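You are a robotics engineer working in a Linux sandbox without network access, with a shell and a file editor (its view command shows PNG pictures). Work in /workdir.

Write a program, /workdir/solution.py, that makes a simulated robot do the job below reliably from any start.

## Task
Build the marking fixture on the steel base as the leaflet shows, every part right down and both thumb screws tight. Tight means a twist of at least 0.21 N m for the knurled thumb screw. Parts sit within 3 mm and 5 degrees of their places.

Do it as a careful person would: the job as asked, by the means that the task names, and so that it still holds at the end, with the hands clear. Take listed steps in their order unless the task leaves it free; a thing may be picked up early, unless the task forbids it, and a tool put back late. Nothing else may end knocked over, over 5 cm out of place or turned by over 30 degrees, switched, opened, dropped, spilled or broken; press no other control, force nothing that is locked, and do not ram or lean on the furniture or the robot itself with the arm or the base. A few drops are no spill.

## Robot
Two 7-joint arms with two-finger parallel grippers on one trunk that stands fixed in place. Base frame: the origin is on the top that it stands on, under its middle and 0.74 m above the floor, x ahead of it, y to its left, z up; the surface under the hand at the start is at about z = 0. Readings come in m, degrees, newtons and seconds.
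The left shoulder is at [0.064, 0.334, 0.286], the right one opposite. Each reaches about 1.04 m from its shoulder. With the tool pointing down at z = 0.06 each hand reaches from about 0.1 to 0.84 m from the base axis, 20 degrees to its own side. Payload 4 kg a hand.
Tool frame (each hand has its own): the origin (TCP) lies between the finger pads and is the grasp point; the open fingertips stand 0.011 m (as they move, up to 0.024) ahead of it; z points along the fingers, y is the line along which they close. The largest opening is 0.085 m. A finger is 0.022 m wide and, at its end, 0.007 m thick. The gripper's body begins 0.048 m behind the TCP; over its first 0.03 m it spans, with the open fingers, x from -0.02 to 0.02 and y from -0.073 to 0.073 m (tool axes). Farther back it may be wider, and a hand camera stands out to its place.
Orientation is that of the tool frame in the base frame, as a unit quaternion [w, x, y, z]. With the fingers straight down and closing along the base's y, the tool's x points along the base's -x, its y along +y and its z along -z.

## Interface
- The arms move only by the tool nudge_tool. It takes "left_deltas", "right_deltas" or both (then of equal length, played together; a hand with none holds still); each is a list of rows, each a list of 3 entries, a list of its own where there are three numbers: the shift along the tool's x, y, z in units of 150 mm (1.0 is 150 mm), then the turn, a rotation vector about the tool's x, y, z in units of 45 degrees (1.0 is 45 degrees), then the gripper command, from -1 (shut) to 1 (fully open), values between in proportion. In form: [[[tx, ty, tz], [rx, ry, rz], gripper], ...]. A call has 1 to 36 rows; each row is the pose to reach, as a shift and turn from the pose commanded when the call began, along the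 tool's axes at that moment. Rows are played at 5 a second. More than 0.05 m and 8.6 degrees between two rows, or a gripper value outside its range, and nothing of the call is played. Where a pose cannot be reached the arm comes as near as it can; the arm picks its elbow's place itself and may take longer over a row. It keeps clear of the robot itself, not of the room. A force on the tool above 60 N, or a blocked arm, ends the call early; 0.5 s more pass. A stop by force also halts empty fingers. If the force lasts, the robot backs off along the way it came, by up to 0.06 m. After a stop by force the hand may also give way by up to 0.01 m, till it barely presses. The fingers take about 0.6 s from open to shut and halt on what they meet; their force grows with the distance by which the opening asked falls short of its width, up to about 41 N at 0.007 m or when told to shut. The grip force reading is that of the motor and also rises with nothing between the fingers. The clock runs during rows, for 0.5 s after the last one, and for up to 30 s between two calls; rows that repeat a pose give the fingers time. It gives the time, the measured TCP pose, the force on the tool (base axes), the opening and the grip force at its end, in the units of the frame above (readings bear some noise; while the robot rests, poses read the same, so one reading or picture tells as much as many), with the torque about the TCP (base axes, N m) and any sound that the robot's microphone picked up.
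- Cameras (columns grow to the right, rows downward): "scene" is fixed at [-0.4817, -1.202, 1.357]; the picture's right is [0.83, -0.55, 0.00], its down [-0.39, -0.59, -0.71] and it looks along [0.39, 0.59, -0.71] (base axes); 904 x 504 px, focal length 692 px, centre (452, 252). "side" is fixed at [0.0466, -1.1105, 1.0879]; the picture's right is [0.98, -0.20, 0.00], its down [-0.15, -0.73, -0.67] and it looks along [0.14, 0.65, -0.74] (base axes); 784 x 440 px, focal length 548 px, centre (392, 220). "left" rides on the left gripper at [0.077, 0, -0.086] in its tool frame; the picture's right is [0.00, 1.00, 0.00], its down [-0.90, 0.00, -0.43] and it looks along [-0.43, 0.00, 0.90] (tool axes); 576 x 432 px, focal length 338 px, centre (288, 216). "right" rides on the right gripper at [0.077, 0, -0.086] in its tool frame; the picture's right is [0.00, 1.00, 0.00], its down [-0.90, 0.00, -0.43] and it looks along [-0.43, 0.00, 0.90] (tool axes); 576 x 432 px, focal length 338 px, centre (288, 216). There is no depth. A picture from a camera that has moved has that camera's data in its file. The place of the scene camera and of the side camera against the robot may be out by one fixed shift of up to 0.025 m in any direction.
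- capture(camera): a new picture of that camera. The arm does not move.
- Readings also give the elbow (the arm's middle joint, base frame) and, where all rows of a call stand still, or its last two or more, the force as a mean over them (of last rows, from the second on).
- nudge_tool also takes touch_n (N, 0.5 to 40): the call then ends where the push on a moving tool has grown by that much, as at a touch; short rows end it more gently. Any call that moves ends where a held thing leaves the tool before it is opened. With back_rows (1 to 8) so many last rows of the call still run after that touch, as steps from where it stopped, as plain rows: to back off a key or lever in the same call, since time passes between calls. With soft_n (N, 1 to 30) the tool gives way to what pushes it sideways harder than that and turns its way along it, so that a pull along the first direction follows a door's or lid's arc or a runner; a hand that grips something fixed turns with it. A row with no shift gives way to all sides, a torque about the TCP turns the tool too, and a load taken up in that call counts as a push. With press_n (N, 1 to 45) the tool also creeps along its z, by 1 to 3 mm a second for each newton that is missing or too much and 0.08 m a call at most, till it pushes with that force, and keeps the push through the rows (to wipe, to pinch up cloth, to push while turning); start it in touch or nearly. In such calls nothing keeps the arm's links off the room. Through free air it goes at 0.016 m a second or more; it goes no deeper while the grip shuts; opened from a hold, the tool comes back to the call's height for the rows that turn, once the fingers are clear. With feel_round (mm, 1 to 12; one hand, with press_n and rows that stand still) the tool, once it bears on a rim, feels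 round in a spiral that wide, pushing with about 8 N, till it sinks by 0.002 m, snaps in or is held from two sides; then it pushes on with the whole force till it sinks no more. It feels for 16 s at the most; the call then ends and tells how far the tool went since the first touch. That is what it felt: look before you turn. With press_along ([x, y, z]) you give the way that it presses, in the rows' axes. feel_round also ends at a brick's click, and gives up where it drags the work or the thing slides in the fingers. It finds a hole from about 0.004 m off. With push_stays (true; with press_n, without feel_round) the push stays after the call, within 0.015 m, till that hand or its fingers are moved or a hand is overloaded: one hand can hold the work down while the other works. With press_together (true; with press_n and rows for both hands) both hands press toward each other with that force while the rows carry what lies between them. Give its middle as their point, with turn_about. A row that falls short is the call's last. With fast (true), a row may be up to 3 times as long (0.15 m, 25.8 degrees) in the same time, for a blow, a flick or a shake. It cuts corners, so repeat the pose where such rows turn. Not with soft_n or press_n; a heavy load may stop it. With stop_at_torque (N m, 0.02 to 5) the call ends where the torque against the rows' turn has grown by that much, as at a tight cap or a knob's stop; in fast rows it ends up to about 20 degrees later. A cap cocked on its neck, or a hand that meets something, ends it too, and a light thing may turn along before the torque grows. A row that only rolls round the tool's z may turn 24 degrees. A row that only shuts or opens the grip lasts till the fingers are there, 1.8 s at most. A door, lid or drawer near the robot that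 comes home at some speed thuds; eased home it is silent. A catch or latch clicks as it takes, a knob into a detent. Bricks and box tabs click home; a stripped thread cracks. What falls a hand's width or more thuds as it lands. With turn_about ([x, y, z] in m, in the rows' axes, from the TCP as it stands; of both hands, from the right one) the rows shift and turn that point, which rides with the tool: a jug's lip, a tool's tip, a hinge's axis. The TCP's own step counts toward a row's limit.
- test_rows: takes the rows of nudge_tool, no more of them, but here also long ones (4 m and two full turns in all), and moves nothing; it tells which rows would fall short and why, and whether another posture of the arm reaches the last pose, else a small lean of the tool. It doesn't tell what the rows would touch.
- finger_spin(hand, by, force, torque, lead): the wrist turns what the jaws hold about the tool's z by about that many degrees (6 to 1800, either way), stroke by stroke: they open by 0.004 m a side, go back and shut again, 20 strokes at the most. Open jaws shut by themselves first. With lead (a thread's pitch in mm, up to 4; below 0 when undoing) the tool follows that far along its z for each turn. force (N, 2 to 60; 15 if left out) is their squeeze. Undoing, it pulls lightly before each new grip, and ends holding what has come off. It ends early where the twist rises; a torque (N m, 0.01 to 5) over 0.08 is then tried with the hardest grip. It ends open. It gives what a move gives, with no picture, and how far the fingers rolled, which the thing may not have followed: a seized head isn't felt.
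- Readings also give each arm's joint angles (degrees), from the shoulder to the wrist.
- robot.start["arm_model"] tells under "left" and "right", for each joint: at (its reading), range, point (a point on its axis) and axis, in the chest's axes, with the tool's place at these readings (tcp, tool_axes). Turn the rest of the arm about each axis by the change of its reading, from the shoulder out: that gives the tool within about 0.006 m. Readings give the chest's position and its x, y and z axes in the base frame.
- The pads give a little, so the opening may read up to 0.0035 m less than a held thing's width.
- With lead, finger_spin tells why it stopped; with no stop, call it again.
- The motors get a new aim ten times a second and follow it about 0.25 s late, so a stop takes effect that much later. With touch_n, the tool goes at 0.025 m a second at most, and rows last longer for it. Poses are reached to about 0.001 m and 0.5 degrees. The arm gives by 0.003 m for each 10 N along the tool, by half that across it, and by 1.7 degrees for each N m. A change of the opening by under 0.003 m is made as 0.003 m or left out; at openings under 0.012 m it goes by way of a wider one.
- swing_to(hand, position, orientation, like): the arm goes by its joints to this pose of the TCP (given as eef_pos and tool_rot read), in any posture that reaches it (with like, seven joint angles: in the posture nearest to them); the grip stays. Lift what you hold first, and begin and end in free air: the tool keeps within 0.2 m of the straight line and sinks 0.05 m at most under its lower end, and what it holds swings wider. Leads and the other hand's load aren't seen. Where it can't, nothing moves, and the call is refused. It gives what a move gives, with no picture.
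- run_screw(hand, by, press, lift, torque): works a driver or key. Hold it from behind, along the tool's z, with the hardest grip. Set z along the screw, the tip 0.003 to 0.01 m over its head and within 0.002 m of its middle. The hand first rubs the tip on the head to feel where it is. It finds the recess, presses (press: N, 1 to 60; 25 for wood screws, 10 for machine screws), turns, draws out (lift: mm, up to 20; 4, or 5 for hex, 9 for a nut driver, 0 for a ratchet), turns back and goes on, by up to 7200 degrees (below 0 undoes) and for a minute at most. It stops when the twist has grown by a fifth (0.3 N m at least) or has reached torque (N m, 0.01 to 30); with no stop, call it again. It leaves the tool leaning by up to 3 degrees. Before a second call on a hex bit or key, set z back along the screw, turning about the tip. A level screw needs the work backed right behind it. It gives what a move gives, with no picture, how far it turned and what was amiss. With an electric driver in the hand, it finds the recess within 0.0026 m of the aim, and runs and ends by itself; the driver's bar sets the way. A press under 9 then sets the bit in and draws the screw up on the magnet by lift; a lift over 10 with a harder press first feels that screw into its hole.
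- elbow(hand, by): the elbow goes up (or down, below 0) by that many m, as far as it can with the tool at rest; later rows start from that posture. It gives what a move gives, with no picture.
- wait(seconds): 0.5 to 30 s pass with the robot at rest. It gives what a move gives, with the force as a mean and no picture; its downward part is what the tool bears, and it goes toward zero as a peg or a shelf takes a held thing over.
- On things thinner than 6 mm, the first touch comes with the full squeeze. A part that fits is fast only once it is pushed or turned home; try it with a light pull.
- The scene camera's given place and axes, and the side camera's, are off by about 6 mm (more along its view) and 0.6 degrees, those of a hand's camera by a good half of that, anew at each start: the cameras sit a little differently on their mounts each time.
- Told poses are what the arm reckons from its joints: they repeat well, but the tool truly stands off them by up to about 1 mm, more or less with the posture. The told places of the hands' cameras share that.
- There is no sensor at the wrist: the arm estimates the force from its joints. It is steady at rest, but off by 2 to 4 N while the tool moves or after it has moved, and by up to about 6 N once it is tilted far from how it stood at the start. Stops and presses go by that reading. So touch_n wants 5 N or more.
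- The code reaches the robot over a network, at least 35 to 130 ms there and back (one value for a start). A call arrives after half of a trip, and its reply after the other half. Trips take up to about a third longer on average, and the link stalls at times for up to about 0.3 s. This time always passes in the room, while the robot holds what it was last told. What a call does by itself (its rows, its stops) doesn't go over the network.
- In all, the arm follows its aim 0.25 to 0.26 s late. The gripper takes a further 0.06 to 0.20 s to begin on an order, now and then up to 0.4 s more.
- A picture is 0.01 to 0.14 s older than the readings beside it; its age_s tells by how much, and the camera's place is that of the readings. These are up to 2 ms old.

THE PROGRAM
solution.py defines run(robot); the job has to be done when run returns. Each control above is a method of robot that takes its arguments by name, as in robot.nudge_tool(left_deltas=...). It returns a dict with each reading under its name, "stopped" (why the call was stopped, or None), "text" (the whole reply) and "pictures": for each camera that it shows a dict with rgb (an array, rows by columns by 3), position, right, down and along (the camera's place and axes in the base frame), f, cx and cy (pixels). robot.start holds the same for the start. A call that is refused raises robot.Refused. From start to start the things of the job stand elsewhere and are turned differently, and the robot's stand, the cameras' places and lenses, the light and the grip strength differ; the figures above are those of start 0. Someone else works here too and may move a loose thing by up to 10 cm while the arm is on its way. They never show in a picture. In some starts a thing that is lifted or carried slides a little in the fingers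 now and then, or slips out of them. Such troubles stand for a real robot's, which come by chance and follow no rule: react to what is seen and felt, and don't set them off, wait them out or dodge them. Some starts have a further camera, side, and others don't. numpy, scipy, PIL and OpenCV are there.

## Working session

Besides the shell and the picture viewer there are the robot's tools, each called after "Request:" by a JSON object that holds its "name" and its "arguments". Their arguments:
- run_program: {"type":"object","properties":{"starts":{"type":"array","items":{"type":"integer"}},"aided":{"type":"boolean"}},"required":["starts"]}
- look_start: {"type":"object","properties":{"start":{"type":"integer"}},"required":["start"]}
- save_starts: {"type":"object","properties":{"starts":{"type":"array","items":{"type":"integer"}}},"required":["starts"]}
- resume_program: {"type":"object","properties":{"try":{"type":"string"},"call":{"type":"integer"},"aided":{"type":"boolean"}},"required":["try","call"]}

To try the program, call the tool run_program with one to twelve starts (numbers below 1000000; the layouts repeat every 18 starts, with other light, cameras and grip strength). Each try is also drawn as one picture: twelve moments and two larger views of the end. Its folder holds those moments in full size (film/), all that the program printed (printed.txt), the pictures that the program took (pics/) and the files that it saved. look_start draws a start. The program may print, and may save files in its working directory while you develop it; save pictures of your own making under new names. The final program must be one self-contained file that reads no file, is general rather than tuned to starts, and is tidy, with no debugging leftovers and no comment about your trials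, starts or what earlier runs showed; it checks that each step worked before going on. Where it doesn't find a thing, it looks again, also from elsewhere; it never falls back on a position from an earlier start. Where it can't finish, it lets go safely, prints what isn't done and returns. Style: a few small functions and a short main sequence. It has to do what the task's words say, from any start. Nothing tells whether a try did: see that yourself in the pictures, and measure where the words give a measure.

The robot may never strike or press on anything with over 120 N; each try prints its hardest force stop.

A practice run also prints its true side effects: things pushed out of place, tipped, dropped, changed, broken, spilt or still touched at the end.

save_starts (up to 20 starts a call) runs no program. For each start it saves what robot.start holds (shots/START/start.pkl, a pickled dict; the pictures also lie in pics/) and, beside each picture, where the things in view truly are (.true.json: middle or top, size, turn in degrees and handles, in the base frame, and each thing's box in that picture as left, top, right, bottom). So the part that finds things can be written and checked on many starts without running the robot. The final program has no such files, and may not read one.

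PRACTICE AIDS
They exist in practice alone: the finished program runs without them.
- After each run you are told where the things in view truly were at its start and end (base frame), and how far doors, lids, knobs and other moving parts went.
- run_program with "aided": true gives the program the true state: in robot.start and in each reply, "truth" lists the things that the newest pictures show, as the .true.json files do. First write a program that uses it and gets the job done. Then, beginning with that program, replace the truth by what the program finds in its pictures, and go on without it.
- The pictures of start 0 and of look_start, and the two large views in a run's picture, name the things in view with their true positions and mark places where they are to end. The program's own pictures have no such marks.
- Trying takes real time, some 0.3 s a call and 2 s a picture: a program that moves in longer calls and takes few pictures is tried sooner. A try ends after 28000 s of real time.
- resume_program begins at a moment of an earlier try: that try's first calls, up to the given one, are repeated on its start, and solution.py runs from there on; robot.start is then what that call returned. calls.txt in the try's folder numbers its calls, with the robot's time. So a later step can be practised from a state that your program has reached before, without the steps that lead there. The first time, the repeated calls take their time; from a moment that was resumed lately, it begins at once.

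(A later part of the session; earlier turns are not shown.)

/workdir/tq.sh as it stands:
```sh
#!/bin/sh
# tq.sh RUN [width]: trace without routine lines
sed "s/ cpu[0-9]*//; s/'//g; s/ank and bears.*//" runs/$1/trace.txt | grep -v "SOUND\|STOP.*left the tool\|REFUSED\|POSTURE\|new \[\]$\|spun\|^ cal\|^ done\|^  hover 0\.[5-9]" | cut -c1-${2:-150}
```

Request:
{"name": "run_program", "arguments": {"starts": [141,900014,900161,900207,900213,81,72,145,146,147,148,152]}}

```text
start 141: the program ran to its end; ended at 1863 s after 588 calls; force stops 0; side effects: none; picture: runs/056_start141/film.png
truly, at the start (base frame, m): blue nest plate middle [0.311, 0.349, 0.017], turned 3.0 degrees; dowel pin middle [0.546, -0.197, 0.015], turned 121.0 degrees; grooved post middle [0.393, -0.22, 0.046], turned -80.0 degrees; dowel pin middle [0.399, 0.043, 0.015], turned 91.0 degrees; grooved post middle [0.403, -0.279, 0.046], turned 100.0 degrees; round spigot middle [0.218, 0.598, 0.011], turned 33.0 degrees; brass stop pin middle [0.464, 0.286, 0.019], turned 173.0 degrees; round spigot middle [0.35, 0.618, 0.011], turned 10.0 degrees; brass stop pin middle [0.502, 0.247, 0.019], turned 94.0 degrees; round spigot middle [0.399, 0.155, 0.011], turned -138.0 degrees; brass stop pin middle [0.535, 0.491, 0.019], turned -44.0 degrees; orange beam shield middle [0.338, -0.14, 0.049], turned -92.0 degrees; knurled thumb screw middle [0.314, -0.235, 0.024], turned -80.0 degrees; knurled thumb screw middle [0.449, -0.393, 0.014], turned 57.0 degrees; fixture leaflet middle [0.63, 0.048, 0.133], turned -90.0 degrees; shield rest middle [0.338, -0.14, 0.01], turned -92.0 degrees
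truly, at the end (base frame, m): blue nest plate middle [0.214, 0.095, 0.023], turned -90.0 degrees; dowel pin middle [0.2, 0.203, 0.018], turned 4.0 degrees; grooved post middle [0.287, -0.025, 0.046], turned 90.0 degrees; dowel pin middle [0.2, -0.013, 0.018], turned 79.0 degrees; grooved post middle [0.287, 0.215, 0.046], turned -90.0 degrees; round spigot middle [0.214, 0.095, 0.029], turned 124.0 degrees; brass stop pin middle [0.234, 0.066, 0.037], turned 112.0 degrees; round spigot middle [0.215, 0.025, 0.029], turned 124.0 degrees; brass stop pin middle [0.234, 0.136, 0.037], turned -162.0 degrees; round spigot middle [0.214, 0.165, 0.029], turned -125.0 degrees; brass stop pin middle [0.235, -0.004, 0.037], turned -134.0 degrees; orange beam shield middle [0.287, 0.096, 0.073], turned 180.0 degrees; knurled thumb screw middle [0.214, -0.04, 0.032], turned 51.0 degrees; knurled thumb screw middle [0.214, 0.23, 0.032], turned -16.0 degrees
truly, parts that move: brown mailer left inner wall turns from 90 (shut) to 0 (open) degrees: 0 at the start, 0 to 0 on the way, 0 at the end
END [t1862 v112 cpu159] [] [] near 183

start 900014: the program ran to its end; ended at 2377 s after 764 calls; force stops 0; side effects: none; picture: runs/056_start900014/film.png
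truly, at the start (base frame, m): blue nest plate middle [0.403, 0.307, 0.017], turned 0.0 degrees; dowel pin middle [0.41, -0.394, 0.015], turned -39.0 degrees; grooved post middle [0.455, -0.274, 0.046], turned -90.0 degrees; dowel pin middle [0.176, -0.167, 0.015], turned -128.0 degrees; grooved post middle [0.455, -0.334, 0.046], turned 90.0 degrees; round spigot middle [0.46, 0.137, 0.011], turned 93.0 degrees; brass stop pin middle [0.235, 0.359, 0.006], turned 117.0 degrees; round spigot middle [0.189, 0.49, 0.011], turned -109.0 degrees; brass stop pin middle [0.548, 0.502, 0.019], turned -123.0 degrees; round spigot middle [0.384, 0.226, 0.011], turned -114.0 degrees; brass stop pin middle [0.642, 0.319, 0.019], turned -46.0 degrees; orange beam shield middle [0.339, -0.193, 0.049], turned -88.0 degrees; knurled thumb screw middle [0.57, -0.351, 0.014], turned 52.0 degrees; knurled thumb screw middle [0.282, -0.42, 0.014], turned 30.0 degrees; fixture leaflet middle [0.68, -0.025, 0.133], turned -90.0 degrees; plate rest middle [0.403, 0.307, 0.006], turned -90.0 degrees
truly, at the end (base frame, m): blue nest plate middle [0.264, 0.045, 0.023], turned -90.0 degrees; dowel pin middle [0.25, 0.153, 0.018], turned 11.0 degrees; grooved post middle [0.337, -0.075, 0.046], turned 90.0 degrees; dowel pin middle [0.25, -0.063, 0.018], turned 169.0 degrees; grooved post middle [0.337, 0.165, 0.046], turned -90.0 degrees; round spigot middle [0.263, 0.045, 0.029], turned -96.0 degrees; brass stop pin middle [0.284, 0.016, 0.037], turned -116.0 degrees; round spigot middle [0.263, -0.025, 0.029], turned -78.0 degrees; brass stop pin middle [0.284, -0.054, 0.037], turned 171.0 degrees; round spigot middle [0.264, 0.115, 0.029], turned -161.0 degrees; brass stop pin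 middle [0.283, 0.086, 0.037], turned -164.0 degrees; orange beam shield middle [0.337, 0.044, 0.073], turned 0.0 degrees; knurled thumb screw middle [0.264, 0.18, 0.032], turned 8.0 degrees; knurled thumb screw middle [0.264, -0.09, 0.032], turned -153.0 degrees
END [t2377 v151 cpu225] [] ['aside screw', 'aside pin', 'aside pin'] near 112

start 900161: the program ran to its end; ended at 1856 s after 586 calls; force stops 0; side effects: none; picture: runs/056_start900161/film.png
truly, at the start (base frame, m): blue nest plate middle [0.398, 0.297, 0.017], turned 5.0 degrees; dowel pin middle [0.218, -0.369, 0.015], turned 79.0 degrees; grooved post middle [0.413, -0.281, 0.046], turned -57.0 degrees; dowel pin middle [0.125, -0.181, 0.015], turned 51.0 degrees; grooved post middle [0.446, -0.331, 0.046], turned 123.0 degrees; round spigot middle [0.207, 0.538, 0.011], turned 134.0 degrees; brass stop pin middle [0.391, 0.203, 0.019], turned 75.0 degrees; round spigot middle [0.59, 0.485, 0.011], turned 157.0 degrees; brass stop pin middle [0.3, 0.514, 0.019], turned 12.0 degrees; round spigot middle [0.18, 0.305, 0.011], turned 38.0 degrees; brass stop pin middle [0.511, 0.448, 0.019], turned -126.0 degrees; orange beam shield middle [0.341, -0.182, 0.049], turned -90.0 degrees; knurled thumb screw middle [0.346, -0.325, 0.024], turned -57.0 degrees; knurled thumb screw middle [0.373, -0.421, 0.017], turned -43.0 degrees; plate rest middle [0.398, 0.297, 0.006], turned -85.0 degrees; spigot block middle [0.377, 0.427, 0.008], turned -90.0 degrees
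truly, at the end (base frame, m): blue nest plate middle [0.265, 0.045, 0.023], turned -90.0 degrees; dowel pin middle [0.25, 0.153, 0.018], turned 14.0 degrees; grooved post middle [0.337, -0.075, 0.046], turned 90.0 degrees; dowel pin middle [0.25, -0.063, 0.018], turned -146.0 degrees; grooved post middle [0.337, 0.165, 0.046], turned -90.0 degrees; round spigot middle [0.264, -0.025, 0.029], turned -133.0 degrees; brass stop pin middle [0.285, 0.086, 0.037], turned 165.0 degrees; round spigot middle [0.264, 0.045, 0.029], turned 52.0 degrees; brass stop pin middle [0.284, -0.054, 0.037], turned -109.0 degrees; round spigot middle [0.264, 0.115, 0.029], turned -20.0 degrees; brass stop pin middle [0.284, 0.016, 0.037], turned -22.0 degrees; orange beam shield middle [0.337, 0.044, 0.073], turned 0.0 degrees; knurled thumb screw middle [0.264, -0.09, 0.032], turned -156.0 degrees; knurled thumb screw middle [0.264, 0.18, 0.032], turned 10.0 degrees
END [t1856 v116 cpu159] [] ['aside screw'] near 106

start 900207: the program ran to its end; ended at 2125 s after 660 calls; force stops 0; side effects: none; picture: runs/056_start900207/film.png
truly, at the start (base frame, m): blue nest plate middle [0.43, 0.192, 0.017], turned 7.0 degrees; dowel pin middle [0.574, -0.35, 0.015], turned 94.0 degrees; grooved post middle [0.434, -0.417, 0.046], turned -100.0 degrees; dowel pin middle [0.467, -0.066, 0.015], turned 164.0 degrees; grooved post middle [0.424, -0.476, 0.046], turned 80.0 degrees; round spigot middle [0.176, 0.276, 0.011], turned -65.0 degrees; brass stop pin middle [0.38, 0.463, 0.019], turned -57.0 degrees; round spigot middle [0.268, 0.437, 0.011], turned -178.0 degrees; brass stop pin middle [0.52, 0.291, 0.019], turned -151.0 degrees; round spigot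 middle [0.521, 0.453, 0.011], turned -65.0 degrees; brass stop pin middle [0.649, 0.314, 0.019], turned -14.0 degrees; orange beam shield middle [0.293, -0.281, 0.049], turned -90.0 degrees; knurled thumb screw middle [0.356, -0.403, 0.024], turned -100.0 degrees; knurled thumb screw middle [0.319, -0.491, 0.018], turned -78.0 degrees; spigot block middle [0.377, 0.327, 0.008], turned -90.0 degrees; plate rest middle [0.43, 0.192, 0.006], turned -83.0 degrees
truly, at the end (base frame, m): blue nest plate middle [0.263, -0.054, 0.023], turned -90.0 degrees; dowel pin middle [0.25, 0.053, 0.018], turned 146.0 degrees; grooved post middle [0.337, -0.175, 0.046], turned 90.0 degrees; dowel pin middle [0.25, -0.163, 0.018], turned 34.0 degrees; grooved post middle [0.337, 0.065, 0.046], turned -90.0 degrees; round spigot middle [0.263, 0.015, 0.029], turned -145.0 degrees; brass stop pin middle [0.283, -0.153, 0.037], turned -57.0 degrees; round spigot middle [0.263, -0.054, 0.029], turned -136.0 degrees; brass stop pin middle [0.283, -0.014, 0.037], turned 130.0 degrees; round spigot middle [0.263, -0.124, 0.029], turned -146.0 degrees; brass stop pin middle [0.283, -0.083, 0.037], turned 151.0 degrees; orange beam shield middle [0.337, -0.056, 0.073], turned -180.0 degrees; knurled thumb screw middle [0.264, -0.19, 0.032], turned -80.0 degrees; knurled thumb screw middle [0.264, 0.08, 0.032], turned 68.0 degrees
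END [t2125 v132 cpu166] [] [] near 120

start 900213: the program ran to its end; ended at 1874 s after 581 calls; force stops 0; side effects: none; picture: runs/056_start900213/film.png
truly, at the start (base frame, m): blue nest plate middle [0.311, 0.349, 0.017], turned 3.0 degrees; dowel pin middle [0.546, -0.197, 0.015], turned 121.0 degrees; grooved post middle [0.393, -0.22, 0.046], turned -80.0 degrees; dowel pin middle [0.399, 0.043, 0.015], turned 91.0 degrees; grooved post middle [0.403, -0.279, 0.046], turned 100.0 degrees; round spigot middle [0.218, 0.598, 0.011], turned 33.0 degrees; brass stop pin middle [0.464, 0.286, 0.019], turned 173.0 degrees; round spigot middle [0.35, 0.618, 0.011], turned 10.0 degrees; brass stop pin middle [0.502, 0.247, 0.019], turned 94.0 degrees; round spigot middle [0.399, 0.155, 0.011], turned -138.0 degrees; brass stop pin middle [0.535, 0.491, 0.019], turned -44.0 degrees; orange beam shield middle [0.338, -0.14, 0.049], turned -92.0 degrees; knurled thumb screw middle [0.314, -0.235, 0.024], turned -80.0 degrees; knurled thumb screw middle [0.449, -0.393, 0.014], turned 57.0 degrees; fixture leaflet middle [0.63, 0.048, 0.133], turned -90.0 degrees; shield rest middle [0.338, -0.14, 0.01], turned -92.0 degrees
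truly, at the end (base frame, m): blue nest plate middle [0.214, 0.095, 0.023], turned -90.0 degrees; dowel pin middle [0.2, 0.203, 0.018], turned 4.0 degrees; grooved post middle [0.287, -0.025, 0.046], turned 90.0 degrees; dowel pin middle [0.2, -0.013, 0.018], turned 139.0 degrees; grooved post middle [0.287, 0.215, 0.046], turned -90.0 degrees; round spigot middle [0.214, 0.095, 0.029], turned 85.0 degrees; brass stop pin middle [0.234, 0.066, 0.037], turned -158.0 degrees; round spigot middle [0.214, 0.025, 0.029], turned -10.0 degrees; brass stop pin middle [0.234, 0.136, 0.037], turned -56.0 degrees; round spigot middle [0.214, 0.165, 0.029], turned -59.0 degrees; brass stop pin middle [0.234, -0.004, 0.037], turned -8.0 degrees; orange beam shield middle [0.287, 0.095, 0.073], turned -180.0 degrees; knurled thumb screw middle [0.214, -0.04, 0.032], turned -129.0 degrees; knurled thumb screw middle [0.214, 0.23, 0.032], turned 34.0 degrees
END [t1874 v115 cpu158] [] [] near 152

start 81: the program ran to its end; ended at 2160 s after 798 calls; force stops 0; side effects: none; picture: runs/056_start81/film.png
truly, at the start (base frame, m): blue nest plate middle [0.43, 0.192, 0.017], turned 7.0 degrees; dowel pin middle [0.574, -0.35, 0.015], turned 94.0 degrees; grooved post middle [0.434, -0.417, 0.046], turned -100.0 degrees; dowel pin middle [0.467, -0.066, 0.015], turned 164.0 degrees; grooved post middle [0.424, -0.476, 0.046], turned 80.0 degrees; round spigot middle [0.176, 0.276, 0.011], turned -65.0 degrees; brass stop pin middle [0.38, 0.463, 0.019], turned -57.0 degrees; round spigot middle [0.268, 0.437, 0.011], turned -178.0 degrees; brass stop pin middle [0.52, 0.291, 0.019], turned -151.0 degrees; round spigot middle [0.521, 0.453, 0.011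], turned -65.0 degrees; brass stop pin middle [0.649, 0.314, 0.019], turned -14.0 degrees; orange beam shield middle [0.293, -0.281, 0.049], turned -90.0 degrees; knurled thumb screw middle [0.356, -0.403, 0.024], turned -100.0 degrees; knurled thumb screw middle [0.319, -0.491, 0.018], turned -78.0 degrees; fixture leaflet middle [0.643, -0.103, 0.133], turned -93.0 degrees; spigot block middle [0.377, 0.327, 0.008], turned -90.0 degrees
truly, at the end (base frame, m): blue nest plate middle [0.43, 0.192, 0.017], turned 7.0 degrees; dowel pin middle [0.25, 0.053, 0.018], turned 145.0 degrees; grooved post middle [0.434, -0.417, 0.046], turned -100.0 degrees; dowel pin middle [0.715, -0.286, 0.009], turned -49.0 degrees; grooved post middle [0.424, -0.476, 0.046], turned 80.0 degrees; round spigot middle [0.176, 0.276, 0.011], turned -65.0 degrees; brass stop pin middle [0.38, 0.463, 0.019], turned -57.0 degrees; round spigot middle [0.268, 0.437, 0.011], turned -178.0 degrees; brass stop pin middle [0.52, 0.291, 0.019], turned -151.0 degrees; round spigot middle [0.521, 0.453, 0.011], turned -65.0 degrees; brass stop pin middle [0.649, 0.314, 0.019], turned -14.0 degrees; orange beam shield middle [0.293, -0.281, 0.049], turned -90.0 degrees; knurled thumb screw middle [0.356, -0.403, 0.024], turned -100.0 degrees; knurled thumb screw middle [0.319, -0.491, 0.018], turned -78.0 degrees
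truly, parts that move: brown mailer left inner wall turns from 90 (shut) to 0 (open) degrees: 0 at the start, 0 to 0 on the way, 0 at the end
END [t2159 v227 cpu228] ['dowel'] ['aside dowel'] near 96

start 72: the program ran to its end; ended at 2240 s after 677 calls; force stops 0; side effects: none; picture: runs/056_start72/film.png
truly, at the start (base frame, m): blue nest plate middle [0.277, 0.09, 0.017], turned 0.0 degrees; dowel pin middle [0.377, -0.485, 0.015], turned 65.0 degrees; grooved post middle [0.326, -0.48, 0.046], turned -97.0 degrees; dowel pin middle [0.411, -0.445, 0.015], turned 156.0 degrees; grooved post middle [0.319, -0.54, 0.046], turned 83.0 degrees; round spigot middle [0.525, 0.17, 0.011], turned 135.0 degrees; brass stop pin middle [0.233, 0.045, 0.016], turned 46.0 degrees; round spigot middle [0.025, 0.191, 0.011], turned 48.0 degrees; brass stop pin middle [0.396, 0.002, 0.019], turned -173.0 degrees; round spigot middle [0.226, 0.387, 0.011], turned 27.0 degrees; brass stop pin middle [0.057, 0.067, 0.019], turned 24.0 degrees; orange beam shield middle [0.272, -0.391, 0.049], turned -90.0 degrees; knurled thumb screw middle [0.445, -0.578, 0.014], turned -154.0 degrees; knurled thumb screw middle [0.223, -0.646, 0.014], turned 79.0 degrees; fixture leaflet middle [0.598, -0.145, 0.133], turned -90.0 degrees; shield rest middle [0.272, -0.391, 0.01], turned -90.0 degrees
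truly, at the end (base frame, m): blue nest plate middle [0.163, -0.155, 0.023], turned -90.0 degrees; dowel pin middle [0.15, -0.263, 0.018], turned 89.0 degrees; grooved post middle [0.237, -0.275, 0.046], turned 90.0 degrees; dowel pin middle [0.15, -0.047, 0.018], turned -104.0 degrees; grooved post middle [0.237, -0.035, 0.046], turned -90.0 degrees; round spigot middle [0.164, -0.085, 0.029], turned 57.0 degrees; brass stop pin middle [0.183, -0.114, 0.037], turned 135.0 degrees; round spigot middle [0.163, -0.154, 0.029], turned 140.0 degrees; brass stop pin middle [0.183, -0.184, 0.037], turned -139.0 degrees; round spigot middle [0.163, -0.224, 0.029], turned 41.0 degrees; brass stop pin middle [0.183, -0.254, 0.037], turned 0.0 degrees; orange beam shield middle [0.237, -0.154, 0.073], turned 0.0 degrees; knurled thumb screw middle [0.164, -0.29, 0.032], turned 155.0 degrees; knurled thumb screw middle [0.164, -0.02, 0.032], turned 52.0 degrees
END [t2240 v129 cpu213] [] ['aside screw', 'aside spigot'] near 98

start 145: the program ran to its end; ended at 1744 s after 513 calls; force stops 0; side effects: none; picture: runs/056_start145/film.png
truly, at the start (base frame, m): blue nest plate middle [0.387, 0.286, 0.017], turned -7.0 degrees; dowel pin middle [0.371, 0.003, 0.015], turned -62.0 degrees; grooved post middle [0.457, -0.28, 0.046], turned -90.0 degrees; dowel pin middle [0.212, -0.336, 0.015], turned 106.0 degrees; grooved post middle [0.457, -0.34, 0.046], turned 90.0 degrees; round spigot middle [0.647, 0.35, 0.011], turned -97.0 degrees; brass stop pin middle [0.424, 0.116, 0.019], turned 39.0 degrees; round spigot middle [0.345, 0.566, 0.011], turned -120.0 degrees; brass stop pin middle [0.461, 0.08, 0.019], turned 128.0 degrees;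 round spigot middle [0.192, 0.41, 0.011], turned -142.0 degrees; brass stop pin middle [0.43, 0.359, 0.019], turned -79.0 degrees; orange beam shield middle [0.291, -0.186, 0.049], turned -88.0 degrees; knurled thumb screw middle [0.534, -0.357, 0.014], turned -155.0 degrees; knurled thumb screw middle [0.281, -0.44, 0.014], turned 145.0 degrees; fixture leaflet middle [0.624, -0.02, 0.133], turned -83.0 degrees; plate rest middle [0.387, 0.286, 0.006], turned -97.0 degrees
truly, at the end (base frame, m): blue nest plate middle [0.264, 0.045, 0.023], turned -90.0 degrees; dowel pin middle [0.25, 0.153, 0.018], turned -119.0 degrees; grooved post middle [0.457, -0.28, 0.046], turned -90.0 degrees; dowel pin middle [0.25, -0.063, 0.018], turned -169.0 degrees; grooved post middle [0.457, -0.34, 0.046], turned 90.0 degrees; round spigot middle [0.647, 0.35, 0.011], turned -97.0 degrees; brass stop pin middle [0.424, 0.116, 0.019], turned 39.0 degrees; round spigot middle [0.345, 0.566, 0.011], turned -120.0 degrees; brass stop pin middle [0.461, 0.08, 0.019], turned 128.0 degrees; round spigot middle [0.192, 0.41, 0.011], turned -142.0 degrees; brass stop pin middle [0.43, 0.359, 0.019], turned -79.0 degrees; orange beam shield middle [0.291, -0.186, 0.049], turned -88.0 degrees; knurled thumb screw middle [0.264, 0.18, 0.032], turned 55.0 degrees; knurled thumb screw middle [0.125, -0.338, 0.02], turned -80.0 degrees
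END [t1744 v124 cpu259] ['thumb screw'] ['aside screw', 'drag', 'drag', 'drag', 'drag', 'drag', 'drag', 'drag', 'drag', 'drag', 'drag', 'drag', 'drag', 'drag', 'drag', 'drag', 'drag', 'drag', 'drag', 'drag', 'drag'] near 231

start 146: the program ran to its end; ended at 2061 s after 662 calls; force stops 0; side effects: none; picture: runs/056_start146/film.png
truly, at the start (base frame, m): blue nest plate middle [0.356, 0.194, 0.017], turned 1.0 degrees; dowel pin middle [0.157, -0.427, 0.015], turned -147.0 degrees; grooved post middle [0.447, -0.38, 0.046], turned -88.0 degrees; dowel pin middle [0.564, -0.376, 0.015], turned 50.0 degrees; grooved post middle [0.45, -0.44, 0.046], turned 92.0 degrees; round spigot middle [0.433, 0.485, 0.011], turned -94.0 degrees; brass stop pin middle [0.565, 0.336, 0.019], turned -91.0 degrees; round spigot middle [0.105, 0.179, 0.011], turned 86.0 degrees; brass stop pin middle [0.491, 0.133, 0.019], turned -96.0 degrees; round spigot middle [0.193, 0.44, 0.011], turned 61.0 degrees; brass stop pin middle [0.097, 0.081, 0.019], turned -141.0 degrees; orange beam shield middle [0.359, -0.288, 0.049], turned -79.0 degrees; knurled thumb screw middle [0.244, -0.42, 0.014], turned 66.0 degrees; knurled thumb screw middle [0.263, -0.538, 0.014], turned 107.0 degrees; fixture leaflet middle [0.62, -0.118, 0.133], turned -83.0 degrees; plate rest middle [0.356, 0.194, 0.006], turned -89.0 degrees
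truly, at the end (base frame, m): blue nest plate middle [0.263, -0.055, 0.023], turned -90.0 degrees; dowel pin middle [0.25, 0.053, 0.018], turned 51.0 degrees; grooved post middle [0.337, -0.175, 0.046], turned 90.0 degrees; dowel pin middle [0.25, -0.163, 0.018], turned -146.0 degrees; grooved post middle [0.337, 0.065, 0.046], turned -90.0 degrees; round spigot middle [0.263, -0.124, 0.029], turned 126.0 degrees; brass stop pin middle [0.283, -0.154, 0.037], turned 51.0 degrees; round spigot middle [0.263, 0.016, 0.029], turned -130.0 degrees; brass stop pin middle [0.283, -0.084, 0.037], turned -80.0 degrees; round spigot middle [0.263, -0.055, 0.029], turned -169.0 degrees; brass stop pin middle [0.283, -0.014, 0.037], turned 63.0 degrees; orange beam shield middle [0.337, -0.056, 0.073], turned 0.0 degrees; knurled thumb screw middle [0.264, -0.19, 0.032], turned 11.0 degrees; knurled thumb screw middle [0.264, 0.08, 0.032], turned 9.0 degrees
END [t2061 v127 cpu172] [] ['aside screw', 'aside screw'] near 155

start 147: the program ran to its end; ended at 2392 s after 772 calls; force stops 0; side effects: none; picture: runs/056_start147/film.png
truly, at the start (base frame, m): blue nest plate middle [0.379, 0.252, 0.017], turned 1.0 degrees; dowel pin middle [0.423, -0.116, 0.015], turned 51.0 degrees; grooved post middle [0.393, -0.375, 0.046], turned -95.0 degrees; dowel pin middle [0.417, -0.196, 0.015], turned -95.0 degrees; grooved post middle [0.388, -0.434, 0.046], turned 85.0 degrees; round spigot middle [0.183, 0.477, 0.011], turned -123.0 degrees; brass stop pin middle [0.41, 0.082, 0.019], turned -139.0 degrees; round spigot middle [0.573, 0.361, 0.011], turned 173.0 degrees; brass stop pin middle [0.12, 0.16, 0.019], turned -77.0 degrees; round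 spigot middle [0.309, 0.513, 0.011], turned -95.0 degrees; brass stop pin middle [0.092, 0.41, 0.019], turned 145.0 degrees; orange beam shield middle [0.283, -0.234, 0.049], turned -108.0 degrees; knurled thumb screw middle [0.313, -0.368, 0.024], turned -95.0 degrees; knurled thumb screw middle [0.475, -0.356, 0.014], turned 68.0 degrees; plate rest middle [0.379, 0.252, 0.006], turned -89.0 degrees; fixture leaflet middle [0.622, -0.081, 0.133], turned -93.0 degrees
truly, at the end (base frame, m): blue nest plate middle [0.264, -0.005, 0.023], turned -90.0 degrees; dowel pin middle [0.25, -0.113, 0.018], turned -12.0 degrees; grooved post middle [0.337, 0.115, 0.046], turned -90.0 degrees; dowel pin middle [0.25, 0.103, 0.018], turned 173.0 degrees; grooved post middle [0.337, -0.125, 0.046], turned 90.0 degrees; round spigot middle [0.263, -0.005, 0.029], turned 110.0 degrees; brass stop pin middle [0.284, 0.036, 0.037], turned -48.0 degrees; round spigot middle [0.264, 0.065, 0.029], turned 150.0 degrees; brass stop pin middle [0.283, -0.034, 0.037], turned -119.0 degrees; round spigot middle [0.263, -0.075, 0.029], turned -92.0 degrees; brass stop pin middle [0.283, -0.104, 0.037], turned -79.0 degrees; orange beam shield middle [0.337, -0.004, 0.073], turned 0.0 degrees; knurled thumb screw middle [0.264, 0.13, 0.032], turned -91.0 degrees; knurled thumb screw middle [0.264, -0.14, 0.032], turned -146.0 degrees
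END [t2392 v152 cpu219] [] ['aside dowel'] near 124

start 148: the program ran to its end; ended at 1991 s after 612 calls; force stops 0; side effects: none; picture: runs/056_start148/film.png
truly, at the start (base frame, m): blue nest plate middle [0.376, 0.185, 0.017], turned 1.0 degrees; dowel pin middle [0.554, -0.177, 0.015], turned 77.0 degrees; grooved post middle [0.461, -0.376, 0.046], turned -96.0 degrees; dowel pin middle [0.214, -0.415, 0.015], turned 57.0 degrees; grooved post middle [0.456, -0.436, 0.046], turned 84.0 degrees; round spigot middle [0.551, 0.375, 0.011], turned -74.0 degrees; brass stop pin middle [0.29, 0.46, 0.019], turned 88.0 degrees; round spigot middle [0.617, 0.236, 0.011], turned 90.0 degrees; brass stop pin middle [0.444, -0.146, 0.019], turned 46.0 degrees; round spigot middle [0.551, -0.054, 0.011], turned 32.0 degrees; brass stop pin middle [0.307, 0.406, 0.019], turned 168.0 degrees; orange beam shield middle [0.416, -0.274, 0.049], turned -84.0 degrees; knurled thumb screw middle [0.382, -0.368, 0.024], turned -96.0 degrees; knurled thumb screw middle [0.402, -0.522, 0.014], turned 3.0 degrees; plate rest middle [0.376, 0.185, 0.006], turned -89.0 degrees; spigot block middle [0.377, 0.327, 0.008], turned -90.0 degrees
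truly, at the end (base frame, m): blue nest plate middle [0.264, -0.054, 0.023], turned -90.0 degrees; dowel pin middle [0.25, -0.163, 0.018], turned 79.0 degrees; grooved post middle [0.337, -0.175, 0.046], turned 90.0 degrees; dowel pin middle [0.25, 0.053, 0.018], turned -34.0 degrees; grooved post middle [0.337, 0.065, 0.046], turned -90.0 degrees; round spigot middle [0.264, -0.124, 0.029], turned 10.0 degrees; brass stop pin middle [0.284, -0.153, 0.037], turned 11.0 degrees; round spigot middle [0.264, -0.054, 0.029], turned 116.0 degrees; brass stop pin middle [0.284, -0.014, 0.037], turned -139.0 degrees; round spigot middle [0.264, 0.016, 0.029], turned 145.0 degrees; brass stop pin middle [0.284, -0.083, 0.037], turned -96.0 degrees; orange beam shield middle [0.337, -0.056, 0.073], turned 0.0 degrees; knurled thumb screw middle [0.264, -0.19, 0.032], turned 147.0 degrees; knurled thumb screw middle [0.264, 0.08, 0.032], turned 169.0 degrees
END [t1991 v122 cpu229] [] [] near 136

start 152: the program ran to its end; ended at 1878 s after 597 calls; force stops 0; side effects: none; picture: runs/056_start152/film.png
truly, at the start (base frame, m): blue nest plate middle [0.406, 0.279, 0.017], turned -3.0 degrees; dowel pin middle [0.497, -0.38, 0.015], turned 180.0 degrees; grooved post middle [0.441, -0.276, 0.046], turned -89.0 degrees; dowel pin middle [0.435, -0.425, 0.015], turned -118.0 degrees; grooved post middle [0.442, -0.336, 0.046], turned 91.0 degrees; round spigot middle [0.323, 0.555, 0.011], turned -17.0 degrees; brass stop pin middle [0.224, 0.528, 0.019], turned -3.0 degrees; round spigot middle [0.164, 0.395, 0.011], turned -156.0 degrees; brass stop pin middle [0.287, 0.35, 0.019], turned 168.0 degrees; round spigot middle [0.575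, 0.402, 0.011], turned 85.0 degrees; brass stop pin middle [0.516, 0.075, 0.019], turned 106.0 degrees; orange beam shield middle [0.369, -0.181, 0.049], turned -74.0 degrees; knurled thumb screw middle [0.213, -0.304, 0.014], turned -177.0 degrees; knurled thumb screw middle [0.378, -0.432, 0.014], turned 157.0 degrees; plate rest middle [0.406, 0.279, 0.006], turned -93.0 degrees; spigot block middle [0.377, 0.427, 0.008], turned -90.0 degrees
truly, at the end (base frame, m): blue nest plate middle [0.264, 0.045, 0.023], turned -90.0 degrees; dowel pin middle [0.25, -0.063, 0.018], turned 101.0 degrees; grooved post middle [0.337, -0.075, 0.046], turned 90.0 degrees; dowel pin middle [0.25, 0.153, 0.018], turned 171.0 degrees; grooved post middle [0.337, 0.165, 0.046], turned -90.0 degrees; round spigot middle [0.264, -0.025, 0.029], turned -128.0 degrees; brass stop pin middle [0.285, -0.054, 0.037], turned -107.0 degrees; round spigot middle [0.264, 0.116, 0.029], turned -122.0 degrees; brass stop pin middle [0.284, 0.016, 0.037], turned 126.0 degrees; round spigot middle [0.264, 0.046, 0.029], turned -83.0 degrees; brass stop pin middle [0.284, 0.086, 0.037], turned 166.0 degrees; orange beam shield middle [0.337, 0.046, 0.073], turned -180.0 degrees; knurled thumb screw middle [0.264, -0.09, 0.032], turned -30.0 degrees; knurled thumb screw middle [0.264, 0.18, 0.032], turned 68.0 degrees
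END [t1878 v116 cpu162] [] ['aside spigot'] near 124
```

```bash
cd /workdir && grep -h "LEAN\|NEARWALL" runs/056_*/trace.txt | head; echo "== 81"; sh tq.sh 056_start81 220 | head -70
```

```text
== 81
 update [t167 v22] 12 new [leaflet [ 644 -104  137] t0 h-3 r0.85, shield [ 292 -280   49] t0 h90 r0.83, plate [430 192  17] t0 h97 r0.89, block [377 327   9] t0 h90 r0.92, block [ 350 -432    8] t0 h80 r0.81, post [ 434 
STEP dowel (-42, 108) [t167 v22]
 update [t224 v25] 3 new [dowel [ 574 -349   15] t180 h23 r0.81]
 part dowel [ 574 -349   15] t180 h23 r0.81 
 move [t224 v25] direct C1.24 right g0.98 c0.10/0.16 lean15/15
  press {feel_round: 4} [-0.1  1.3 -1.1] [3.5 0.4 7.3] 
  seated 2 0.73 True 0.36
STEP dowel (-42, -108) [t298 v28]
 update [t317 v31] 3 new [dowel [467 -66  15] t0 h81 r0.85]
 part dowel [467 -66  15] t0 h81 r0.85 
 move [t317 v31] direct C1.00 left g0.77 c0.07/0.17 lean0/0
dowel: stopped (left hand): the held thing left the tool; the commanded pose is now the measured one
  LOST at [ 0.343 -0.136  0.115] from [ 0.468 -0.066  0.   ] 0.0
 lead dowel [ 343 -136   15] t0 h0 r0.00
 update [t379 v35] 3 new [dowel [ 320 -132   24] t90 h-87 r0.78]
 update [t408 v38] 3 new [dowel [ 320 -132   24] t90 h-86 r0.76]
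 part dowel [ 320 -132   24] t90 h-86 r0.76 
 move [t408 v38] ASIDE C2.45 right g1.53 c0.25/0.67 lean30/60
dowel: stopped (right hand): the held thing left the tool; the commanded pose is now the measured one
  LOST at [ 0.574 -0.409  0.179] from [ 0.305 -0.133  0.024] 0.0
 lead dowel [ 564 -427   15] t0 h0 r0.00
 lead dowel [ 383 -267   15] t0 h0 r0.52
 lead dowel [-11  47  14] t133 h-176 r0.40
 lead dowel [ 331 -490   15] t0 h-0 r0.38
 lead dowel [ 390 -268   16] t145 h144 r0.54
 lead dowel [46 21 23] t180 h-180 r0.46
 lead dowel [220  -1  16] t36 h-122 r0.48
 lead dowel [22 45 17] t81 h-53 r0.44
 update [t880 v88] 3 new [dowel [218 -28  15] t147 h-144 r0.57]
 lead dowel [53 35 16] t168 h179 r0.40
 lead dowel [222 -12  17] t150 h-139 r0.46
 lead dowel [220 -84  14] t48 h-118 r0.40
 lead dowel [294  94  20] t0 h-0 r0.47
 lead dowel [ 393 -258   15] t0 h-0 r0.40
 lead dowel [12 48 15] t36 h2 r0.36
 lead dowel [216 -33  16] t148 h-141 r0.47
 lead dowel [53 37 15] t0 h0 r0.49
 update [t1234 v126] 2 new [dowel [220  -6  18] t33 h-119 r0.58]
 lead dowel [51 38 15] t0 h-0 r0.42
 lead dowel [218 -15  14] t137 h-142 r0.54
 lead dowel [47 33 14] t40 h-39 r0.40
 lead dowel [ 392 -266   15] t28 h77 r0.33
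 lead dowel [18 78 14] t45 h-68 r0.55
 lead dowel [47 12 19] t149 h-59 r0.49
 lead dowel [219 -76  16] t150 h-144 r0.48
 lead dowel [210   9  18] t145 h142 r0.39
 lead dowel [212 -40  16] t127 h109 r0.38
 lead dowel [36 35 14] t75 h-53 r0.41
 lead dowel [43 23 12] t59 h-43 r0.40
 lead dowel [ 388 -274   18] t147 h137 r0.34
 lead dowel [53 10 16] t127 h60 r0.42
 lead dowel [ 330 -490   16] t25 h129 r0.38
FAILED no dowel is to be seen
Stopped: no dowel is to be seen. Not done: dowel, nest plate, thumb screw, thumb screw, spigot, spigot, spigot, brass pin, brass pin, brass pin, grooved post, grooved post, beam shield.
LINES Counter({"right joints allow a turn about the tools z of: [., -.]": 21, "left joints allow a turn about the tools z of: [., -.]": 9})
END [t2159 v227]
```

```bash
cd /workdir && echo "== 145"; sh tq.sh 056_start145 200 | sed -n '/STEP thumb screw (-28, -135)/,$p' | head -50
```

```text
== 145
STEP thumb screw (-28, -135) [t997 v64]
 update [t1023 v67] 3 new [screw [ 125 -338   20] t180 h178 r0.81]
 part screw [ 125 -338   20] t180 h178 r0.81 
thumb screw: there is no room for the hand at the thumb screw
 update [t1059 v70] 3 new [screw [ 125 -338   20] t180 h176 r0.84]
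 part screw [ 125 -338   20] t180 h176 r0.84 
thumb screw: there is no room for the hand at the thumb screw
 update [t1094 v73] 3 new [screw [ 125 -338   20] t180 h174 r0.83]
 part screw [ 125 -338   20] t180 h174 r0.83 
thumb screw: there is no room for the hand at the thumb screw
 update [t1130 v76] 3 new [screw [ 125 -337   20] t180 h-177 r0.85]
 part screw [ 125 -337   20] t180 h-177 r0.85 
thumb screw: there is no room for the hand at the thumb screw
 update [t1166 v79] 3 new [screw [ 125 -337   20] t180 h176 r0.82]
 part screw [ 125 -337   20] t180 h176 r0.82 
thumb screw: there is no room for the hand at the thumb screw
 update [t1202 v82] 3 new [screw [ 125 -337   20] t180 h174 r0.84]
 part screw [ 125 -337   20] t180 h174 r0.84 
thumb screw: there is no room for the hand at the thumb screw
   NOWAY [[ 0.193 -0.014 -0.013  0.007]] [  -6.   30.   -1.  114.    5.   81. -142.] [[ 166.  -41.  -97.  142.  -30.   69. -112.]]
 update [t1237 v85] 3 new [screw [ 125 -338   20] t180 h-176 r0.80]
 part screw [ 125 -338   20] t180 h-176 r0.80 
thumb screw: there is no room for the hand at the thumb screw
 update [t1273 v88] 3 new [screw [ 125 -337   20] t180 h-179 r0.83]
 part screw [ 125 -337   20] t180 h-179 r0.83 
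thumb screw: there is no room for the hand at the thumb screw
 update [t1310 v91] 3 new [screw [ 125 -337   20] t180 h173 r0.86]
 part screw [ 125 -337   20] t180 h173 r0.86 
thumb screw: there is no room for the hand at the thumb screw
 update [t1346 v94] 3 new [screw [ 125 -338   20] t180 h-175 r0.84]
 part screw [ 125 -338   20] t180 h-175 r0.84 
thumb screw: there is no room for the hand at the thumb screw
 update [t1387 v97] 3 new [screw [ 125 -337   20] t180 h-178 r0.80]
 part screw [ 125 -337   20] t180 h-178 r0.80 
thumb screw: there is no room for the hand at the thumb screw
 update [t1422 v100] 3 new [screw [ 125 -337   20] t180 h174 r0.82]
 part screw [ 125 -337   20] t180 h174 r0.82 
thumb screw: there is no room for the hand at the thumb screw
 update [t1480 v103] 3 new [screw [ 125 -337   20] t180 h-171 r0.80]
 part screw [ 125 -337   20] t180 h-171 r0.80 
thumb screw: there is no room for the hand at the thumb screw
 update [t1516 v106] 3 new [screw [ 125 -338   20] t180 h175 r0.80]
 part screw [ 125 -338   20] t180 h175 r0.80 
thumb screw: there is no room for the hand at the thumb screw
 update [t1553 v109] 3 new [screw [ 125 -338   20] t180 h-176 r0.84]
 part screw [ 125 -338   20] t180 h-176 r0.84 
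thumb screw: there is no room for the hand at the thumb screw
 update [t1589 v112] 3 new [screw [ 124 -337   20] t180 h-178 r0.83]
 part screw [ 124 -337   20] t180 h-178 r0.83 
thumb screw: there is no room for the hand at the thumb screw
```

View /workdir/runs/056_start81/film.png

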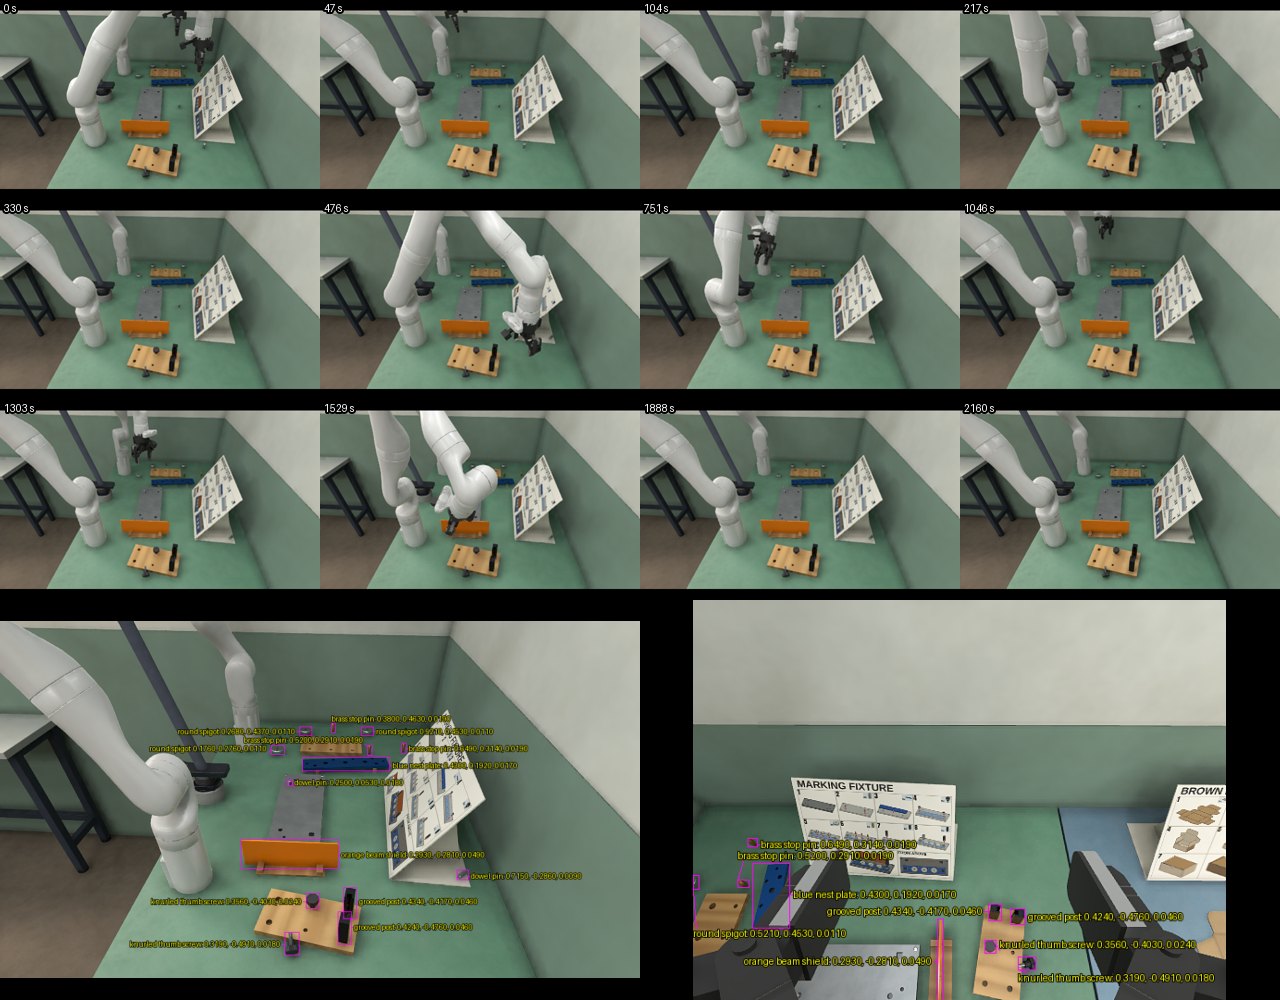

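View /workdir/runs/056_start145/film.png

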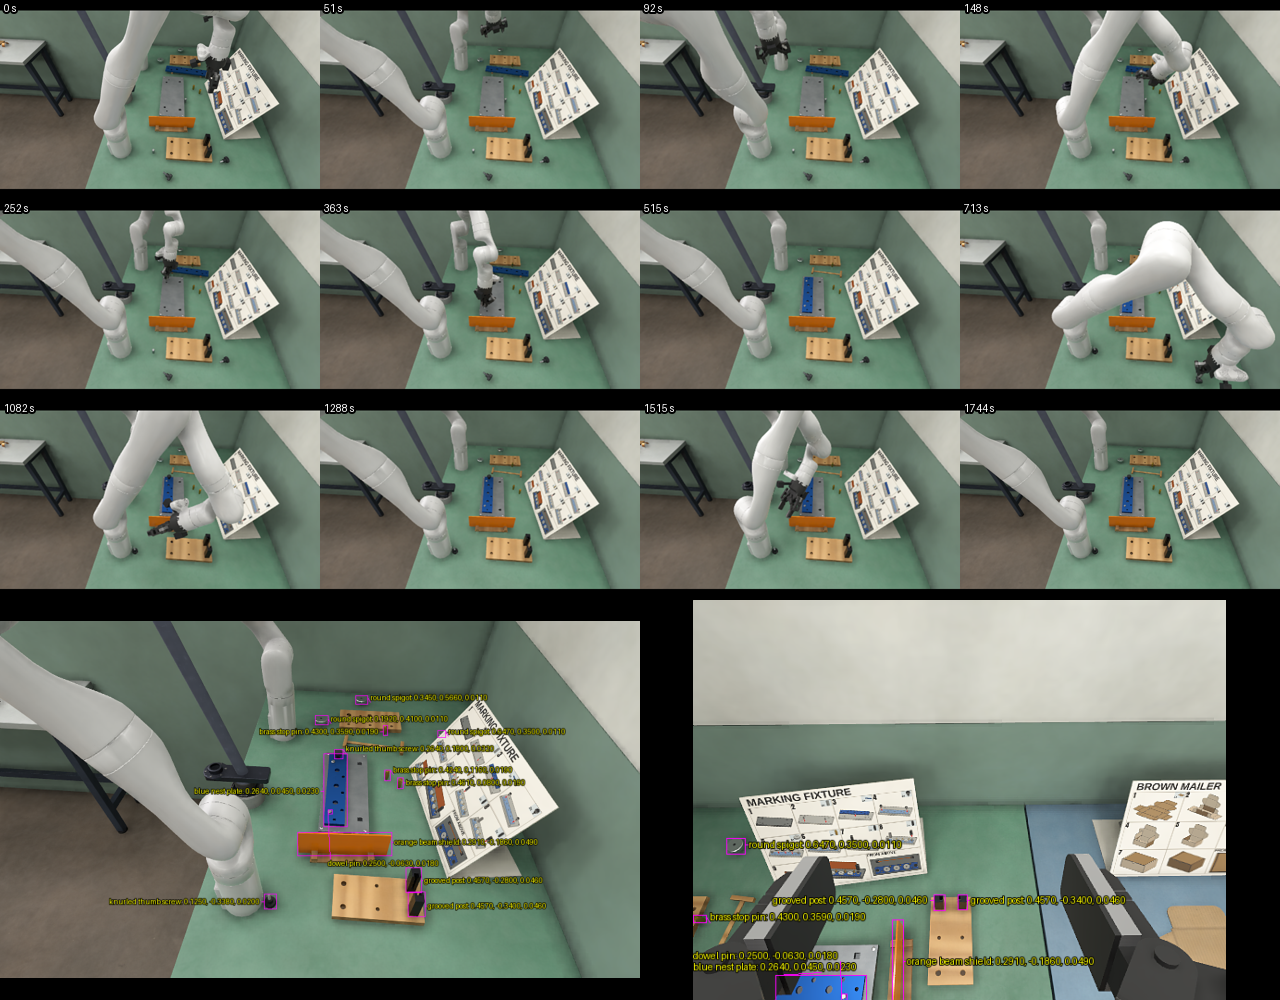

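```bash
cd /workdir && sed -n '/STEP thumb screw (-28, 135)/,/STEP thumb screw (-28, -135)/p' runs/056_start145/trace.txt | cut -c1-220; echo; sed -n '/STEP dowel (-42, -108)/,/lead dowel \[ 383/p' runs/056_start81/trace.txt | cut -c1-220
```

```text
STEP thumb screw (-28, 135) [t506 v40 cpu88]
 update [t540 v43 cpu91] 3 new ['screw [ 280 -439   14] t90 h56 r0.88']
 part screw [ 280 -439   14] t90 h56 r0.88 
 move [t540 v43 cpu92] direct C1.81 right g0.74 c0.47/0.60 lean45/45
  hover 0.87 [-1.7  1.4  0.2]
   STOP ['<genexpr>', 'travel'] stopped (right hand): the held thing left the tool; the commanded pose is now the measured one
   SOUND ['heard: thud']
thumb screw: stopped (right hand): the held thing left the tool; the commanded pose is now the measured one
  LOST at [ 0.261 -0.427  0.129] from [ 0.262 -0.427  0.014] 0.0
 lead screw [ 298 -452   20] t0 h0 r0.00
 update [t592 v47 cpu95] 3 new []
 lead screw [ 122 -338   22] t169 h-152 r0.48
   POSTURE [-16.   0.   1. 122.  12.  61. -36.] [  5.  -0.  22. 123.  12.  61. -36.]
 update [t639 v51 cpu100] 4 new ['screw [ 125 -337   20] t180 h179 r0.84']
 update [t678 v54 cpu103] 3 new ['screw [ 534 -357   14] t90 h-65 r0.90']
 part screw [ 534 -357   14] t90 h-65 r0.90 
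 move [t678 v54 cpu105] ASIDE C0.75 right g0.73 c0.01/0.01 lean0/0
  hover 0.88 [-0.5 -0.  -0.1]
 update [t737 v58 cpu108] 3 new ['screw [ 581 -427   14] t90 h179 r0.85']
 part screw [ 581 -427   14] t90 h179 r0.85 
 move [t737 v58 cpu109] direct C1.82 right g0.74 c0.48/0.60 lean45/45
  hover 0.87 [-0.2  1.7 -0.2]
  press {'feel_round': 4} [ 0.7 -0.1 -3.8] [-2.1 -3.4  5.5] 
  seated 2 0.85 True 0.41
 done 
  hover 0.82 [ 0.9 -0.1 -0.1]
  spun right [264.1 179.4  68.1] ['fingers rolled: 880.0', 'strokes: 6']
   STOP ['tighten', 'run'] the twist at the wrist rose to the torque asked for
  spun right [263.5 179.3  66.7] ['fingers rolled: 846.0', 'strokes: 7', 'stopped: the twist at the wrist rose to the torque asked for']
  seated 2 0.87 True 0.46
STEP thumb screw (-28, -135) [t997 v64 cpu111]

STEP dowel (-42, -108) [t298 v28 cpu62]
 update [t317 v31 cpu64] 3 new ['dowel [467 -66  15] t0 h81 r0.85']
 part dowel [467 -66  15] t0 h81 r0.85 
 move [t317 v31 cpu69] direct C1.00 left g0.77 c0.07/0.17 lean0/0
  hover 0.69 [ 1.1  0.1 -0. ]
   STOP ['<genexpr>', 'travel'] stopped (left hand): the held thing left the tool; the commanded pose is now the measured one
   SOUND ['heard: thud']
dowel: stopped (left hand): the held thing left the tool; the commanded pose is now the measured one
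  LOST at [ 0.343 -0.136  0.115] from [ 0.468 -0.066  0.   ] 0.0
 lead dowel [ 343 -136   15] t0 h0 r0.00
 update [t379 v35 cpu74] 3 new ['dowel [ 320 -132   24] t90 h-87 r0.78']
 update [t408 v38 cpu78] 3 new ['dowel [ 320 -132   24] t90 h-86 r0.76']
 part dowel [ 320 -132   24] t90 h-86 r0.76 
 move [t408 v38 cpu87] ASIDE C2.45 right g1.53 c0.25/0.67 lean30/60
  hover 0.76 [-1.  -0.5  0.1]
   STOP ['<genexpr>', 'travel'] stopped (right hand): the held thing left the tool; the commanded pose is now the measured one
   SOUND ['heard: thud']
dowel: stopped (right hand): the held thing left the tool; the commanded pose is now the measured one
  LOST at [ 0.574 -0.409  0.179] from [ 0.305 -0.133  0.024] 0.0
 lead dowel [ 564 -427   15] t0 h0 r0.00
 update [t477 v42 cpu88] 3 new []
 update [t547 v54 cpu96] 12 new []
 lead dowel [ 383 -267   15] t0 h0 r0.52
```

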